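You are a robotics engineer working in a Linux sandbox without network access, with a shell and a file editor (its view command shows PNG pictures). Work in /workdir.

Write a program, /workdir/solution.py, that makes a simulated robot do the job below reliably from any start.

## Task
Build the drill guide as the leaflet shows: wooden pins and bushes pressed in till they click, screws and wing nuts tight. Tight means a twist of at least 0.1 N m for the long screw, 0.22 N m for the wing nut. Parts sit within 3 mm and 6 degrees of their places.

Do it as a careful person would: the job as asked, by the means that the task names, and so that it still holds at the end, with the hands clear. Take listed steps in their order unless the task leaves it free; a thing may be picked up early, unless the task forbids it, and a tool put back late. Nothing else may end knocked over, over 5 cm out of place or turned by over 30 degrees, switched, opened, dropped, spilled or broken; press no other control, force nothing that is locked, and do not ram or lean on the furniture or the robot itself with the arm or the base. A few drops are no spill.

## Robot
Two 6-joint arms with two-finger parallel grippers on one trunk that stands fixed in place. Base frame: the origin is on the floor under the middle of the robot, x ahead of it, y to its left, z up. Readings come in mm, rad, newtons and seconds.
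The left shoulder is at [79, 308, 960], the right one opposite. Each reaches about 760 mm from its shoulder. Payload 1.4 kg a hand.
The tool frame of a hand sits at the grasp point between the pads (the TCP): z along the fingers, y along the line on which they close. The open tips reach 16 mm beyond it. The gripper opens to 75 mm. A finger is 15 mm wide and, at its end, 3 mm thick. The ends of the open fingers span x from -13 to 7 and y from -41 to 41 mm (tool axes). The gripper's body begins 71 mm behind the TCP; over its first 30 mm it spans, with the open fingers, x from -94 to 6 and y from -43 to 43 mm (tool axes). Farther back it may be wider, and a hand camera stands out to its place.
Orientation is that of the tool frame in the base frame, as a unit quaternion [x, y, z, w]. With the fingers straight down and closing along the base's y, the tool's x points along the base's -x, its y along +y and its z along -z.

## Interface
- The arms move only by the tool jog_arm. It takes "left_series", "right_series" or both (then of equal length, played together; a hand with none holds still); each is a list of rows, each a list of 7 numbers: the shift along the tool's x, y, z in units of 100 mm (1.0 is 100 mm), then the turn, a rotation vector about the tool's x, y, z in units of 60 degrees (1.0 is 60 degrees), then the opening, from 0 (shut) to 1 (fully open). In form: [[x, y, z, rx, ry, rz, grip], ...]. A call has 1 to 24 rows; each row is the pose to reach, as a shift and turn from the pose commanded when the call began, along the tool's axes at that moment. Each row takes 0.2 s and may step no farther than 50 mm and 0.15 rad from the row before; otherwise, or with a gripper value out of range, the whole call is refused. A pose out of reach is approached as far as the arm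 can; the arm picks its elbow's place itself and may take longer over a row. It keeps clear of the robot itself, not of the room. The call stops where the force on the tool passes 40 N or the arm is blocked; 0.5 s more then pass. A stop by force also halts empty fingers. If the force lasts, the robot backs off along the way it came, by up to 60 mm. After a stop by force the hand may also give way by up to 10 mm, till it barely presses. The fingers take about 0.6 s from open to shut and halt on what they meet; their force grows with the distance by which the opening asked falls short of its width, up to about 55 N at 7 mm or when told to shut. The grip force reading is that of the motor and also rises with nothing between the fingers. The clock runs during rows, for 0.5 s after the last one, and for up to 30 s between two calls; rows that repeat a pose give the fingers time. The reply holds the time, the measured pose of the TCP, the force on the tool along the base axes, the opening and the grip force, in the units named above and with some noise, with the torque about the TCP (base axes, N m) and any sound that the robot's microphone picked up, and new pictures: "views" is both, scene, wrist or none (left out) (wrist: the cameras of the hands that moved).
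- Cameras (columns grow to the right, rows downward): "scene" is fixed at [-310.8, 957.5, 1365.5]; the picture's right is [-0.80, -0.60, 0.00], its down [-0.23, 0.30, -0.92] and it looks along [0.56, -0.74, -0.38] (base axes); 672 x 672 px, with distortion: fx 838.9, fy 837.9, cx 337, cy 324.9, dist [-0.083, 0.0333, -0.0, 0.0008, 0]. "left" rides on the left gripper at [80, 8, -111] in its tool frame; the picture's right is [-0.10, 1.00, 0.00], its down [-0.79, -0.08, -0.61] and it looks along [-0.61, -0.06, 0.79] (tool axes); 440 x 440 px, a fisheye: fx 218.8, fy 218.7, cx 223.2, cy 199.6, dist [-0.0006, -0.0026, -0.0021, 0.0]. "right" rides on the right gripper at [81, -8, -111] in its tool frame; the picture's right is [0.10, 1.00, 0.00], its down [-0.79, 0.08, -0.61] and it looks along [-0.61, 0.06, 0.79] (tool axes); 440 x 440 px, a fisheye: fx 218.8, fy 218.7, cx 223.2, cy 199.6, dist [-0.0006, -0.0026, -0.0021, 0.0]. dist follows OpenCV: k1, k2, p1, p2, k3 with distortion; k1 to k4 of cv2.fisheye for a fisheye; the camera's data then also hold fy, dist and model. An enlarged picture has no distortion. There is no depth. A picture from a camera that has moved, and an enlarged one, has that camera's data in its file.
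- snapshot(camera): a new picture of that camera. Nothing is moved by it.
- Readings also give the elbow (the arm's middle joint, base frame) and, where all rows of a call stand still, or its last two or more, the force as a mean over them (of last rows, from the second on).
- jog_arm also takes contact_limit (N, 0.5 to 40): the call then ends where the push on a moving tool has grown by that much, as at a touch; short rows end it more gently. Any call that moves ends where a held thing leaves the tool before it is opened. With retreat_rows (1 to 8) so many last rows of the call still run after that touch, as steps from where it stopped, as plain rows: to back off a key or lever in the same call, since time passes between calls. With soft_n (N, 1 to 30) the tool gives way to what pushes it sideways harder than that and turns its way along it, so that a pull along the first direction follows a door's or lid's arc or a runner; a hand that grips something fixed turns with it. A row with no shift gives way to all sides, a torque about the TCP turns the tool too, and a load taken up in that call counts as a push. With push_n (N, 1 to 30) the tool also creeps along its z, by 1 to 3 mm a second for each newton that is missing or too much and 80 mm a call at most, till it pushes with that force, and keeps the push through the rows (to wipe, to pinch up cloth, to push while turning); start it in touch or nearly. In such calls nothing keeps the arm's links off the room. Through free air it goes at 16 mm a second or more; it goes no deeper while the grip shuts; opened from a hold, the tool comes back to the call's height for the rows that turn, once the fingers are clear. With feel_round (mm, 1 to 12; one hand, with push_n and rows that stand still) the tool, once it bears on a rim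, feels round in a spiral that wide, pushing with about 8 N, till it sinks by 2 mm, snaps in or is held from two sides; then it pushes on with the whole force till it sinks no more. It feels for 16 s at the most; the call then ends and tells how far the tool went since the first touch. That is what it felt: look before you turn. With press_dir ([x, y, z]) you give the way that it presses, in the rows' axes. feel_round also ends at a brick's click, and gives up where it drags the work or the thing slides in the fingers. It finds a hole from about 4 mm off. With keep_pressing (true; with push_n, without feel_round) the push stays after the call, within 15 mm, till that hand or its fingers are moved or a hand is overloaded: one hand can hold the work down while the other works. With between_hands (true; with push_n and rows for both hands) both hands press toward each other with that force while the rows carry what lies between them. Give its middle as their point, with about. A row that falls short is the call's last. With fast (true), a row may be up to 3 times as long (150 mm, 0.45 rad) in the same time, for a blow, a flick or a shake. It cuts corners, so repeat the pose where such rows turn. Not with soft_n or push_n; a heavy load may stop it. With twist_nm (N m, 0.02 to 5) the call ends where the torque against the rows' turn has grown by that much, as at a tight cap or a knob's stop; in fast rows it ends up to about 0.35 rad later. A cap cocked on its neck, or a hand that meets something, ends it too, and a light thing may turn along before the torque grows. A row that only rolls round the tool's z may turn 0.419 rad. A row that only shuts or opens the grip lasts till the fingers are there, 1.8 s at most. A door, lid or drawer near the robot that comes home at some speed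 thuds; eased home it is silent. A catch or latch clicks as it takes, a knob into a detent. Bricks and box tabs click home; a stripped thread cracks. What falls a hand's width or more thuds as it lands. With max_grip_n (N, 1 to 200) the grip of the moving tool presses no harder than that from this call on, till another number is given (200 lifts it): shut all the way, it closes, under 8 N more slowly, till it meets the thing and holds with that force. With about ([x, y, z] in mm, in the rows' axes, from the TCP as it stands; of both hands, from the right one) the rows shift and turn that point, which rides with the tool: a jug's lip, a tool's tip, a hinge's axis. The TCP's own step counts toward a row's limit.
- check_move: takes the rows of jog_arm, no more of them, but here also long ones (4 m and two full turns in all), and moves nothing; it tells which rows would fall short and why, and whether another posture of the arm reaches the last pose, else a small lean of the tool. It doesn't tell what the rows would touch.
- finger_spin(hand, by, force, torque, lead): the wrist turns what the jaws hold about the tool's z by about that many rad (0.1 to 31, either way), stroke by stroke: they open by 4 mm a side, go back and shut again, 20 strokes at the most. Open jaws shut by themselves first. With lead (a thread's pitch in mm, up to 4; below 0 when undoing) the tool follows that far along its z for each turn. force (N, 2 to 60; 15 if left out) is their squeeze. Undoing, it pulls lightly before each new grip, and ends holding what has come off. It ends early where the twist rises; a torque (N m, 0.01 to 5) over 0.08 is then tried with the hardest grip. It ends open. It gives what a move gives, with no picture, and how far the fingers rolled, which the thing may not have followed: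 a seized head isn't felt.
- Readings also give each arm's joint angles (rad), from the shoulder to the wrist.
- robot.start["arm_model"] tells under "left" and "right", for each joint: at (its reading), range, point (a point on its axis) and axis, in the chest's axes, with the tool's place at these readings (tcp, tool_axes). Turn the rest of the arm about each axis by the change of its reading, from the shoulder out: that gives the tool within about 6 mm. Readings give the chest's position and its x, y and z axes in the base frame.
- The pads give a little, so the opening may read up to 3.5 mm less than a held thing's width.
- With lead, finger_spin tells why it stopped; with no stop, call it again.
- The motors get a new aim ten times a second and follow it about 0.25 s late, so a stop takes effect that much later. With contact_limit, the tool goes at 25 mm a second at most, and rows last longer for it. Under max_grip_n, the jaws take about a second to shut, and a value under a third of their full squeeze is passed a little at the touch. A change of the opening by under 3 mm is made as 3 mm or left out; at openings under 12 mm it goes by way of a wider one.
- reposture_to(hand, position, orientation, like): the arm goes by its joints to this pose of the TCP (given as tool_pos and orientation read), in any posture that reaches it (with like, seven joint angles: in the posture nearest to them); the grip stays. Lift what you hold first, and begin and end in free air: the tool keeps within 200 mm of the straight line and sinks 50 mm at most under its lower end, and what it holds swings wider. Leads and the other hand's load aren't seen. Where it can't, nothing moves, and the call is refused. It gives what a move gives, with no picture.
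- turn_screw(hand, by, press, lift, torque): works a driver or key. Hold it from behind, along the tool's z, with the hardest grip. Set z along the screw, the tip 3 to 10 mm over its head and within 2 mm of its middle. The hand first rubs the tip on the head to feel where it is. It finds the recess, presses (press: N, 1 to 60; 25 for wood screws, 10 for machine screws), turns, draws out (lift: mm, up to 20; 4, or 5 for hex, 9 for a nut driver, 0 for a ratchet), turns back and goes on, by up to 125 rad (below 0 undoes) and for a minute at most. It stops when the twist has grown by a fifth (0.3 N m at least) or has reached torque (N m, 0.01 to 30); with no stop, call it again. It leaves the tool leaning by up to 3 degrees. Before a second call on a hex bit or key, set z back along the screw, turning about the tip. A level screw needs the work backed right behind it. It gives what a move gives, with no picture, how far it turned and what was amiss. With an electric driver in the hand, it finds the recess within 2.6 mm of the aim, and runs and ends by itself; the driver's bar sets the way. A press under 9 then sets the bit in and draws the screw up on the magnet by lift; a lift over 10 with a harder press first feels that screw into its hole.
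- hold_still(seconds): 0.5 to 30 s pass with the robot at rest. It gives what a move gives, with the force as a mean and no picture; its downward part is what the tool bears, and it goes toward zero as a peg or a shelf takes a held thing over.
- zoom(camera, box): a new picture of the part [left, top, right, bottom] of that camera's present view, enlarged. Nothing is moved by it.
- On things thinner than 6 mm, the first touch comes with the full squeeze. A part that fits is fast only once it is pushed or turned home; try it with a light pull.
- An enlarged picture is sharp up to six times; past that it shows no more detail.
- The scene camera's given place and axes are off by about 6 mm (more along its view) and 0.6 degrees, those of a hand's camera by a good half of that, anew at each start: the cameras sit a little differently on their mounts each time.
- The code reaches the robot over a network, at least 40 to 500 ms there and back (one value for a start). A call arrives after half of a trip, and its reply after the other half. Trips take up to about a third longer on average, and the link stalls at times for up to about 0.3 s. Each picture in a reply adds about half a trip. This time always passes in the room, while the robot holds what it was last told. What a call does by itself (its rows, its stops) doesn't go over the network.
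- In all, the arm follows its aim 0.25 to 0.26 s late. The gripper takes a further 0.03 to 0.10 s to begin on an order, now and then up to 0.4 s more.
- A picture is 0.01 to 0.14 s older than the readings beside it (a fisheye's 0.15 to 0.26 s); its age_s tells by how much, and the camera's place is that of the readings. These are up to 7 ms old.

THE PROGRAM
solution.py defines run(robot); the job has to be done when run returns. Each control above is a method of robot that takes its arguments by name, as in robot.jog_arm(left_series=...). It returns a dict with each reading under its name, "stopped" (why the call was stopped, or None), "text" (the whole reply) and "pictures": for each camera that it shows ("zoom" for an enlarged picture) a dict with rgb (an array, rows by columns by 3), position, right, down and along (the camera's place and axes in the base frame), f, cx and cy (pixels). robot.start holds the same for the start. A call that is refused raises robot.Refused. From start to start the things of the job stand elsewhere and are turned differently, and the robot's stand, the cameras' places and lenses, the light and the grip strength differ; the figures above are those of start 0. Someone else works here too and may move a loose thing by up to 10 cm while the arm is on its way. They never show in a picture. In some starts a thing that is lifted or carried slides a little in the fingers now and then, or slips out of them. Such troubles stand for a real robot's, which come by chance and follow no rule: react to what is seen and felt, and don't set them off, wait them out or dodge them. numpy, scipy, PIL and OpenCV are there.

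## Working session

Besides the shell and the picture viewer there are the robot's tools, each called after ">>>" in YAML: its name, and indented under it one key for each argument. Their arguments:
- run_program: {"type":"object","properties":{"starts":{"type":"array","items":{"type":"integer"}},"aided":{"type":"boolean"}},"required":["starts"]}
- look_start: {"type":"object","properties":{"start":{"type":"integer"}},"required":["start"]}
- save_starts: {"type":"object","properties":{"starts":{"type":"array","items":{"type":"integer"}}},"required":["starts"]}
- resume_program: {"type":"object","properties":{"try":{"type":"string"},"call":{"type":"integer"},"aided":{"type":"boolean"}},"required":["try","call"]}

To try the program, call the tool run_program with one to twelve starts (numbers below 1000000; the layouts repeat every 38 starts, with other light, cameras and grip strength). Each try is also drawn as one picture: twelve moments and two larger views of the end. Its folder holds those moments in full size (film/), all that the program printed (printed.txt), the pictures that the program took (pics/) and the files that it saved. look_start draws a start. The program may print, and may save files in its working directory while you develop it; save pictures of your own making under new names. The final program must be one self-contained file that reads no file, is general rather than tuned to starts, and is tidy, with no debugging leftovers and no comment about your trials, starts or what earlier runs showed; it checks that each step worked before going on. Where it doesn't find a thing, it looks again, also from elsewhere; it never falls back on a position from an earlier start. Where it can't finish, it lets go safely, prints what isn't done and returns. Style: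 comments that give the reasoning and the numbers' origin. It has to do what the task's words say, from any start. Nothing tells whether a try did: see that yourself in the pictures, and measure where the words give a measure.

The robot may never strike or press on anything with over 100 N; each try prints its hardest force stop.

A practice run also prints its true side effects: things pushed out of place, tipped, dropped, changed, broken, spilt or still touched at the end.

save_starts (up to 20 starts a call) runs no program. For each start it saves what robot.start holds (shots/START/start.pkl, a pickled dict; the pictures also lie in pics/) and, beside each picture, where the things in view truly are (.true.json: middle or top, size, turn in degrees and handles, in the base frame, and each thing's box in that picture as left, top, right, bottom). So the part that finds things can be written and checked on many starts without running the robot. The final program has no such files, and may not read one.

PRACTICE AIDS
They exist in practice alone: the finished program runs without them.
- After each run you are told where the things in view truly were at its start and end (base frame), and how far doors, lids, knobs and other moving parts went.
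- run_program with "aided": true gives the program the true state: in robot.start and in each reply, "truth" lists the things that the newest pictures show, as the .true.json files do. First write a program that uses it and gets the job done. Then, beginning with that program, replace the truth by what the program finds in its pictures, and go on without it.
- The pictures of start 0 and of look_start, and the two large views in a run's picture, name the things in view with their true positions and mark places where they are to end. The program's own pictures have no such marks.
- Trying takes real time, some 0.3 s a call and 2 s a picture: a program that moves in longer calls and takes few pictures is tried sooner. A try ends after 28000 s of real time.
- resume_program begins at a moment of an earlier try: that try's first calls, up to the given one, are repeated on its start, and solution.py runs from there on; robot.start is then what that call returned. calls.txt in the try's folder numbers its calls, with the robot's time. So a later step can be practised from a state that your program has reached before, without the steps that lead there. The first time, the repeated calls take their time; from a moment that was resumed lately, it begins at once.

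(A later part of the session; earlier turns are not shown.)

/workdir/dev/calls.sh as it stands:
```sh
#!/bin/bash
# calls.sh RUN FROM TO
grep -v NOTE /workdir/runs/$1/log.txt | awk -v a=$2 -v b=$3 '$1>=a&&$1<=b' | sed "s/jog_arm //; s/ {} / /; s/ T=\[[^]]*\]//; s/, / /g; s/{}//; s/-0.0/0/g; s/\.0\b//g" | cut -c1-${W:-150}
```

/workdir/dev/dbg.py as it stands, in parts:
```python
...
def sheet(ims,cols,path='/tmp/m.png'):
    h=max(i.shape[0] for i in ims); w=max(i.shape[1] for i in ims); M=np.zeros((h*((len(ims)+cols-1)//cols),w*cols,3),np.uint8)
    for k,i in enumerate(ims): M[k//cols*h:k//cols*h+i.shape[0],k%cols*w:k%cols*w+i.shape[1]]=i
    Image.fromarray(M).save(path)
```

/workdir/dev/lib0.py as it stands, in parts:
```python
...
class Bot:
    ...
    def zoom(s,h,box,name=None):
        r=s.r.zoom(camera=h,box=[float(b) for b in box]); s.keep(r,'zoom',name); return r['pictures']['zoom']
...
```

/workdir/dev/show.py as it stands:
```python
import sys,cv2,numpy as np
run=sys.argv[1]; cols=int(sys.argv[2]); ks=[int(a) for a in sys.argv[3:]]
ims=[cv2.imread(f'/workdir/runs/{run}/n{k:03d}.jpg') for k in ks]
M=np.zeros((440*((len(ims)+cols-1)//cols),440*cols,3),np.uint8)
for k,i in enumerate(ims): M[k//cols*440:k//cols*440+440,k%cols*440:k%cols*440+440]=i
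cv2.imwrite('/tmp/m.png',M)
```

View /tmp/m.png

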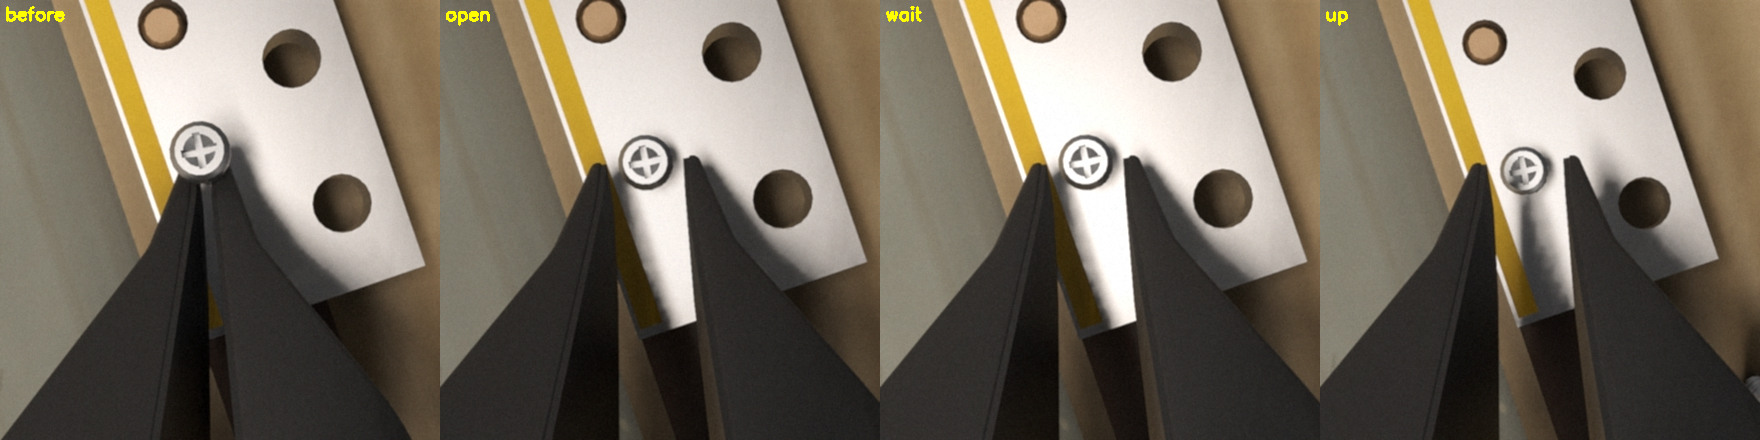

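```bash
cd /workdir && cat > solution.py <<'E'
import cv2, numpy as np
def run(robot):
    hand='left'; ims=[]
    def shot(t):
        p=robot.zoom(camera=hand,box=[165,130,285,250])['pictures']['zoom']['rgb']; p=cv2.resize(np.ascontiguousarray(p[...,::-1]),(300,300))
        cv2.putText(p,t,(5,20),0,0.6,(0,255,255),2); ims.append(p)
    def jog(rows,**k):
        r=robot.jog_arm(**{hand+'_series':rows},**k); print(r[hand+'_tool_pos'],r[hand+'_gripper_width'],r[hand+'_contact_force'],r.get('heard'))
    jog([[0,0,0,0,0,0,14.8/75]]*3); shot('open')
    jog([[.177*i/6,0,-.223*i/6,0,0,0,14.8/75] for i in range(1,7)]); shot('up')
    cv2.imwrite('sheet.png',np.hstack(ims))
E
for s in 6 8 15; do echo "== $s"; grep NOTE runs/074_start$s/log.txt | awk '/DONE 3 /{f=1} /DONE 5 |FAILED 5 /{f=0} f' | grep -E "pushed|high screw|work screw|TROUBLE|stroke|seek" | grep -B7 -A2 TROUBLE | cut -c8-130 | head -34; done
```

```text
== 6
[408] stroke 8.80 21 [-1.5  2.2  0. ] [-1.6  3.1  0.5] [-1.1  2.   0.5] 0.40 False
[413] stroke 9.70 21 [-1.5  2.4  0. ] [-1.9  3.5 -0.8] [-0.1  0.7 -1.4] 0.50 False
[418] stroke 9.40 21 [-1.4  2.1  0. ] [-2.   2.8 -1.6] [-0.9  0.8 -1.8] 0.90 False
[424] stroke 9.00 21 [-1.5  1.9  0. ] [-1.2  1.3 -1.5] [-2.8  3.1 -1.2] 0.00 False
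[428] stroke 8.80 21 [-1.7  2.2  0. ] [-2.5  3.1 -0.8] [-2.3  2.3 -1.4] -0.50 False
[434] stroke 9.20 0 [-2.2  2.5  0. ] [-1.6  1.8 -1.4] [-2.7  3.5 -0.7] -0.70 True
[440] stroke 9.20 2 [-2.2  2.5  0. ] [-2.4  2.8 -0.2] [-2.6  3.3  0.1] -1.40 True
[446] TROUBLE the screw is not home
[448] work screw 0.87 [-1.8  2.2  0. ] -0.18 #51
[448] high screw 0.91 [-0.9 -0.1 -0.8] #52
[450] work screw 0.97 [ 0.9 -0.8 -0. ] -0.01 #53
[450] high screw 0.82 [ 0.1 -0.7 -1.1] #54
[460] stroke 9.00 0 [0. 0. 0.] [-0.3 -0.  -0.9] [-0.6 -0.1 -0.6] 1.80 True
[466] TROUBLE the screw is not home
[468] work screw 0.97 [-0.7  1.3  0. ] -0.15 #55
[468] high screw 0.89 [-0.9  0.2 -0.9] #56
[470] work screw 0.95 [ 0.7 -1.6  0. ] -0.12 #57
[470] high screw 0.82 [ 0.1 -0.7 -1. ] #58
[479] stroke 9.00 0 [0. 0. 0.] [-0.5  0.2 -0.5] [-0.9  0.7  0.1] 1.70 True
[485] stroke 9.00 1 [0. 0. 0.] [-0.1 -0.2  0.4] [-0.9  0.9 -0.3] -1.50 True
[491] TROUBLE the screw is not home
[493] work screw 0.95 [-0.7  1.7 -0. ] -0.20 #59
[493] high screw 0.91 [-0.6  0.1 -0.8] #60
== 8
[620] stroke 9.50 18 [2. 3. 0.] [2.6 3.1 0. ] [-1.2  8.3 -0.3] 0.60 False
[625] stroke 9.10 18 [1.9 3.  0. ] [2.8 3.9 1.7] [-2.2  8.7 -0.1] 1.70 False
[630] stroke 9.10 18 [1.6 3.  0. ] [2.1 3.6 0.8] [-3.   9.3  0. ] 0.10 False
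[635] stroke 8.70 18 [1.1 3.  0. ] [1.6 2.7 0.2] [-2.5  9.  -0.2] 1.10 False
[639] stroke 8.70 18 [1. 3. 0.] [1.2 4.2 0.3] [-2.   8.   0.6] -1.00 False
[644] stroke 8.70 18 [0.6 3.  0. ] [1.  4.3 1.6] [-5.6  9.8 -0.5] 1.20 False
[651] stroke 0.00 2 [-0.5  3.   0. ] [0.7 2.4 0.1] [1.9 0.9 1.4] -0.10 True
[653] TROUBLE the screw is not home
[657] work screw 0.85 [-9.2 -1.8 -0. ] 0.53 #77
[657] high screw 0.51 [ 0.2 -0.2  0.6] #78

[691] stroke 8.70 0 [1.3 2.6 0. ] [ 1.7  2.9 -0.2] [0.5 2.8 0.1] -1.20 True
[697] stroke 8.70 1 [1.3 2.6 0. ] [0.9 3.9 0.9] [0.8 2.9 1.4] 1.10 True
[704] stroke 8.70 1 [1.3 2.6 0. ] [1.9 4.  0.1] [0.1 3.9 0.2] -0.80 True
[708] work screw 0.74 [ 0.2  3.2 -0. ] 1.50 #81
[708] high screw 0.52 [-0.  -0.  -0.1] #82
[751] work screw 0.45 [-3.1 -3.6  0. ] 0.47 #88
[751] seek 0.76 0.21 [-6.7 -8.9 -0.6] 0.28 #89
[751] TROUBLE the board is not where it was seen
[860] TROUBLE the screw could not be taken
[894] work screw 0.91 [-0.9  1.3  0. ] 1.07 #108
[901] work screw 0.95 [ 0.1 -0.4  0. ] 1.04 #110
== 15
[533] pushed [ -0.9   0.9 -17.3] 15.63 #91
[537] work screw 0.96 [-0.7  0.4  0. ] -1.01 #92
[537] high screw 0.29 [ 0.1 -0.1  3.9] #93
[542] work screw 0.92 [ 4.8 -2.6  0. ] -1.34 #94
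[542] high screw 0.38 [-0.2  0.1  5.1] #95
[544] work screw 0.28 [4.9 3.  0. ] -1.28 #96
[544] high screw 0.14 [0.  0.1 4.9] #97
[555] TROUBLE the screw is not home
[557] work screw 0.89 [ 1.7 -0.6  0. ] -1.43 #98
[557] high screw 0.43 [-0.3  0.   5.4] #99
[559] work screw 0.30 [4.2 4.4 0. ] -1.23 #100
[559] high screw 0.16 [-0.1  0.1  4.1] #101
[571] TROUBLE the screw is not home
[573] work screw 0.86 [ 0.6 -0.2  0. ] -1.45 #102
[573] high screw 0.39 [-0.1  0.2  5.5] #103
[575] work screw 0.29 [4.3 9.2 0. ] -1.33 #104
[575] high screw 0.16 [ 0.1 -0.   6.1] #105
[590] stroke 9.30 21 [0. 0. 0.] [ 4.3 -0.2 -0.3] [4.5 2.3 0.4] -2.00 False
[596] stroke 9.30 21 [2.8 0.6 0. ] [ 5.3 -0.1  0.7] [4.3 2.6 1.3] 2.60 False
[601] stroke 9.30 21 [3. 1. 0.] [4.7 1.  0.8] [11.1 -1.   1.7] 2.40 False
[610] stroke 9.50 21 [3. 0. 0.] [ 7.9 -1.2  0.5] [9.8 0.4 1. ] 0.80 False
[617] TROUBLE the screw is not home
[623] work screw 0.94 [ 4.1 -0.4  0. ] -2.39 #106
[623] high screw 0.77 [-0.   0.6  2.5] #107

[683] stroke 9.10 0 [ 2.6 -1.8  0. ] [ 2.4 -0.7 -0. ] [1.9 0.1 0.7] 0.30 True
[689] stroke 9.00 0 [ 2.6 -1.8  0. ] [ 1.2 -1.1 -1. ] [ 1.1 -0.9 -1. ] 2.70 True
[695] stroke 9.00 1 [ 2.6 -1.8  0. ] [ 3.7 -1.5 -0.4] [ 1.  -0.4 -0.8] 0.60 True
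[699] work screw 0.82 [-1.8  0.4  0. ] -1.77 #110
[699] high screw 0.86 [-0.8  0.5  1.2] #111
[736] work screw 0.59 [-4.4  1.6  0. ] -1.99 #116
[736] seek 0.73 0.37 [-9.3  1.  -0.7] -2.06 #117
[736] TROUBLE the board is not where it was seen
[760] work screw 0.79 [ 0.4 -0.8  0. ] -1.36 #122
```

>>> resume_program:
  try: "074_start3"
  call: 521

```text
start 3: the program ran to its end; ended at 1041 s after 4 calls; force stops 1, the hardest at 50 N; side effects: none; picture: runs/076_start3/film.png
truly, at the start (base frame, mm): guide fence middle [449.0, -36.0, 752.0], turned 92.0 degrees; bush plate middle [385.0, -12.0, 748.0], turned -90.0 degrees; stop block middle [363.0, -418.0, 752.0], turned -135.0 degrees; wide washer middle [475.0, -262.0, 753.0], turned -90.0 degrees; stop block middle [408.0, -252.0, 752.0], turned -101.0 degrees; wide washer middle [475.0, -322.0, 753.0], turned -90.0 degrees; index pin middle [353.0, 220.0, 762.0], turned -94.0 degrees; blue drill bush middle [384.0, 445.0, 741.0], turned -77.0 degrees; red drill bush middle [447.0, 179.0, 752.0], turned 77.0 degrees; blue drill bush middle [352.0, 393.0, 752.0], turned -114.0 degrees; red drill bush middle [589.0, 236.0, 752.0], turned 49.0 degrees; blue drill bush middle [573.0, 387.0, 752.0], turned -48.0 degrees; red drill bush middle [332.0, 99.0, 752.0], turned -138.0 degrees; blue drill bush middle [366.0, 332.0, 752.0], turned -34.0 degrees; locating pin middle [525.0, 388.0, 764.0], turned -90.0 degrees; long screw middle [567.0, 272.0, 746.0], turned 174.0 degrees
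truly, at the end (base frame, mm): guide fence middle [498.0, -14.0, 773.0], turned 90.0 degrees; bush plate middle [488.0, -14.0, 789.0], turned -89.0 degrees; stop block middle [363.0, -418.0, 752.0], turned -134.0 degrees; wide washer middle [475.0, -262.0, 753.0], turned -90.0 degrees; stop block middle [408.0, -252.0, 752.0], turned -101.0 degrees; wide washer middle [475.0, -322.0, 753.0], turned -90.0 degrees; index pin middle [353.0, 220.0, 762.0], turned -94.0 degrees; blue drill bush middle [384.0, 446.0, 741.0], turned -77.0 degrees; red drill bush middle [497.0, -401.0, 752.0], turned 25.0 degrees; blue drill bush middle [352.0, 393.0, 752.0], turned -113.0 degrees; blue drill bush middle [573.0, 387.0, 752.0], turned -48.0 degrees; red drill bush middle [420.0, -350.0, 752.0], turned -152.0 degrees; blue drill bush middle [366.0, 332.0, 752.0], turned -34.0 degrees; locating pin middle [499.0, -61.0, 773.0], turned -118.0 degrees; long screw middle [567.0, 272.0, 746.0], turned 174.0 degrees; wing nut middle [596.0, -399.0, 750.0], turned -153.0 degrees
[500.1, 76.5, 813.3] 14.8 [-1.1, 0.6, 0.2] None
[497.3, 75.9, 833.4] 14.8 [0.2, -1.3, -0.6] None
```

```bash
cd /workdir && python dev/show.py 074_start15 4 93 95 96 97 && python -c "
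import cv2,numpy as np
a=cv2.imread('/tmp/m.png'); b=cv2.imread('runs/076_start3/sheet.png'); c=np.zeros((300,a.shape[1],3),np.uint8); c[:,:600]=b
cv2.imwrite('/tmp/m.png',np.vstack([c,a]))"; W=140 dev/calls.sh 074_start6 434 447
```

```text
434 reposture_to r n=0  {'hand': 'right' 'position': [512.2 -22 816.1] 'orientation': [0.824 -0.551 094 098] 'like': [0.552 1.148 0 0.689 1.
435 r n=6 [2.2 1.1 0 5.1 0.4 18.5 0] -> t=879.6 p=[512.3 -25 816.6] F=[3.6 2.3 6.5] w=9/57.3 {"right joints allow a turn about the tool's z 
436 r n=3 [0 0 0 0 0 0 20] -> t=881.2 p=[511.8 -24 816.1] F=[0.3 -0.2 0.2] w=19.9/0 {"right joints allow a turn about the tool's z of": [0.6
437 r n=3 [-1.4 -0.6 0.5 -6.2 -0.5 -21.8 20] {'fast': True} -> t=882.5 p=[512.5 -23.2 817.1] F=[-5.9 -2.6 -1.5] w=20.2/0 {"right joints allo
438 r n=3 [0 0 0 0 0 0 0] -> t=884 p=[512.8 -22.8 817.3] F=[1.6 2.8 0] w=9/56.6 {"right joints allow a turn about the tool's z of": [0.175 -
439 r n=21 [-4.3 8.3 0.7 43.2 3.9 151.4 0] {'twist_nm': 0.1} -> t=885.6 p=[512 -23.4 817.4] F=[-8.2 -4.1 -3.9] w=9.2/56.6 {'stopped': 'stopp
440 reposture_to r n=0  {'hand': 'right' 'position': [512 -23.4 817.4] 'orientation': [0.763 -0.63 086 -0.112] 'like': [0.552 1.103 0 0.775 
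441 r n=6 [2.2 1 0.8 6.2 0.8 22 0] -> t=888.5 p=[511.5 -24.8 817.5] F=[2.7 2.4 0.8] w=9/56.9 {"right joints allow a turn about the tool's z 
442 r n=3 [0 0 0 0 0 0 20] -> t=890.1 p=[511.7 -24.6 817.3] F=[-0.4 0.2 0.5] w=19.9/0 {"right joints allow a turn about the tool's z of": [2
443 r n=4 [-2.4 -0.7 0.9 -10.4 -0.9 -36.3 20] {'fast': True} -> t=891.6 p=[513.8 -22.8 818.2] F=[-9.2 -4.8 -0.1] w=19.9/0.1 {"right joints a
444 r n=3 [0 0 0 0 0 0 0] -> t=893.2 p=[514 -22.9 819.7] F=[-3.8 -1.5 -0.5] w=0/44.1 {"right joints allow a turn about the tool's z of": [0.
445 r n=3 [0 0 0 0 0 0 20] -> t=894.7 p=[514.3 -22.6 818.7] F=[-3.5 -1.9 -0.2] w=19.9/0 {"right joints allow a turn about the tool's z of": 
446 r n=8 [-6.9 -2.6 -26.8 0.3 0.3 0.2 20] -> t=897 p=[515.6 -22.7 844.5] F=[1.4 1 1.1] w=19.9/0 {"right joints allow a turn about the tool'
447 r n=17 [7.1 18.3 4.6 18.1 5.1 76.3 75] -> t=901.2 p=[499.4 -36.2 832.7] F=[3.9 1.6 -0.6] w=75/0 {"right joints allow a turn about the to
```

View /tmp/m.png

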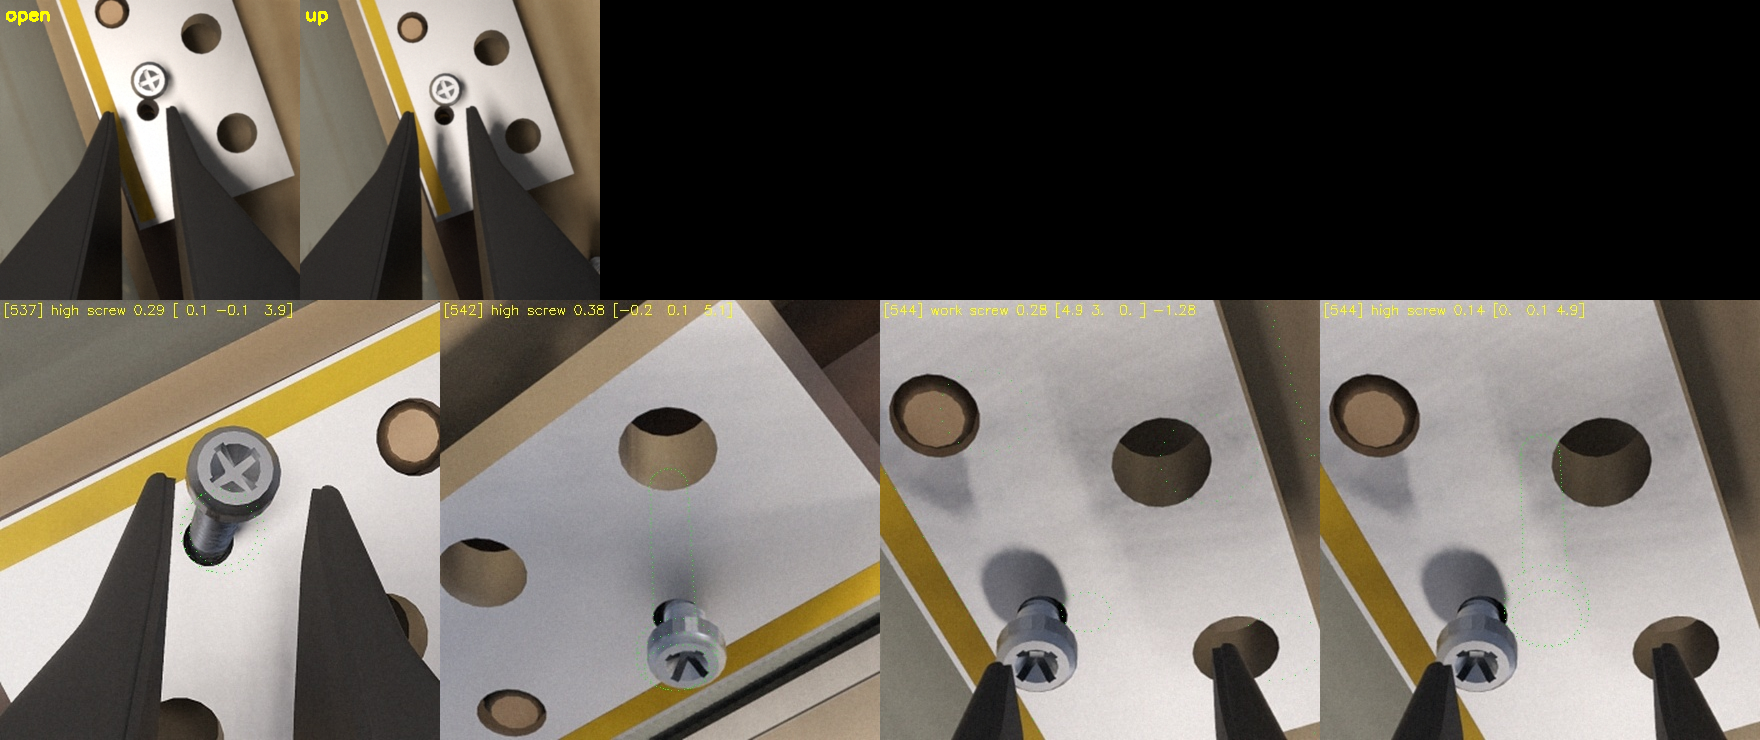

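```bash
cd /workdir && cat > solution.py <<'E'
import cv2, numpy as np
def run(robot):
    hand='left'; ims=[]
    def shot(t):
        p=robot.zoom(camera=hand,box=[165,130,285,250])['pictures']['zoom']['rgb']; p=cv2.resize(np.ascontiguousarray(p[...,::-1]),(400,400))
        cv2.putText(p,t,(5,20),0,0.6,(0,255,255),2); ims.append(p)
    def jog(rows,**k):
        r=robot.jog_arm(**{hand+'_series':rows},**k); print(r['time'],r[hand+'_tool_pos'],r[hand+'_gripper_width'],r[hand+'_grasp_force'],r[hand+'_contact_force'],r.get('heard'))
    jog([[0,0,0,0,0,0,0]]*3,max_grip_n=12); shot('12 N')
    jog([[0,0,0,0,0,0,0]]*3,max_grip_n=3); shot('3 N')
    jog([[0,0,0,0,0,0,8.5/75]]*3,max_grip_n=200); shot('8.5')
    jog([[0,0,0,0,0,0,16/75]]*3); shot('16')
    cv2.imwrite('sheet.png',np.hstack(ims))
E
```

```text
(no output)
```

>>> resume_program:
  try: "074_start3"
  call: 521

```text
start 3: the program ran to its end; ended at 1045 s after 8 calls; force stops 0; side effects: none; picture: runs/077_start3/film.png
truly, at the start (base frame, mm): guide fence middle [449.0, -36.0, 752.0], turned 92.0 degrees; bush plate middle [385.0, -12.0, 748.0], turned -90.0 degrees; stop block middle [363.0, -418.0, 752.0], turned -135.0 degrees; wide washer middle [475.0, -262.0, 753.0], turned -90.0 degrees; stop block middle [408.0, -252.0, 752.0], turned -101.0 degrees; wide washer middle [475.0, -322.0, 753.0], turned -90.0 degrees; index pin middle [353.0, 220.0, 762.0], turned -94.0 degrees; blue drill bush middle [384.0, 445.0, 741.0], turned -77.0 degrees; red drill bush middle [447.0, 179.0, 752.0], turned 77.0 degrees; blue drill bush middle [352.0, 393.0, 752.0], turned -114.0 degrees; red drill bush middle [589.0, 236.0, 752.0], turned 49.0 degrees; blue drill bush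 middle [573.0, 387.0, 752.0], turned -48.0 degrees; red drill bush middle [332.0, 99.0, 752.0], turned -138.0 degrees; blue drill bush middle [366.0, 332.0, 752.0], turned -34.0 degrees; locating pin middle [525.0, 388.0, 764.0], turned -90.0 degrees; long screw middle [567.0, 272.0, 746.0], turned 174.0 degrees
truly, at the end (base frame, mm): guide fence middle [498.0, -13.0, 773.0], turned 90.0 degrees; bush plate middle [488.0, -13.0, 789.0], turned -89.0 degrees; stop block middle [363.0, -418.0, 752.0], turned -134.0 degrees; wide washer middle [475.0, -262.0, 753.0], turned -90.0 degrees; stop block middle [408.0, -252.0, 752.0], turned -101.0 degrees; wide washer middle [475.0, -322.0, 753.0], turned -90.0 degrees; index pin middle [353.0, 220.0, 762.0], turned -94.0 degrees; blue drill bush middle [384.0, 446.0, 741.0], turned -77.0 degrees; red drill bush middle [497.0, -401.0, 752.0], turned 25.0 degrees; blue drill bush middle [352.0, 393.0, 752.0], turned -113.0 degrees; blue drill bush middle [573.0, 387.0, 752.0], turned -48.0 degrees; red drill bush middle [420.0, -350.0, 752.0], turned -152.0 degrees; blue drill bush middle [366.0, 332.0, 752.0], turned -34.0 degrees; locating pin middle [498.0, -61.0, 773.0], turned -118.0 degrees; wing nut middle [596.0, -399.0, 750.0], turned -153.0 degrees; locating pin middle [498.0, 35.0, 773.0], turned -96.0 degrees
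1037.5 [499.3, 76.4, 813.6] 3.9 12.5 [-2.6, 0.2, 0.3] None
1039.5 [499.4, 76.5, 813.2] 4.2 7.1 [-3.6, 0.2, 0.5] None
1041.8 [500.0, 77.2, 812.9] 8.1 0.7 [2.8, 0.8, 0.9] None
1044.1 [499.8, 77.4, 812.5] 16.2 0.2 [-1.9, 0.3, -0.2] None
```

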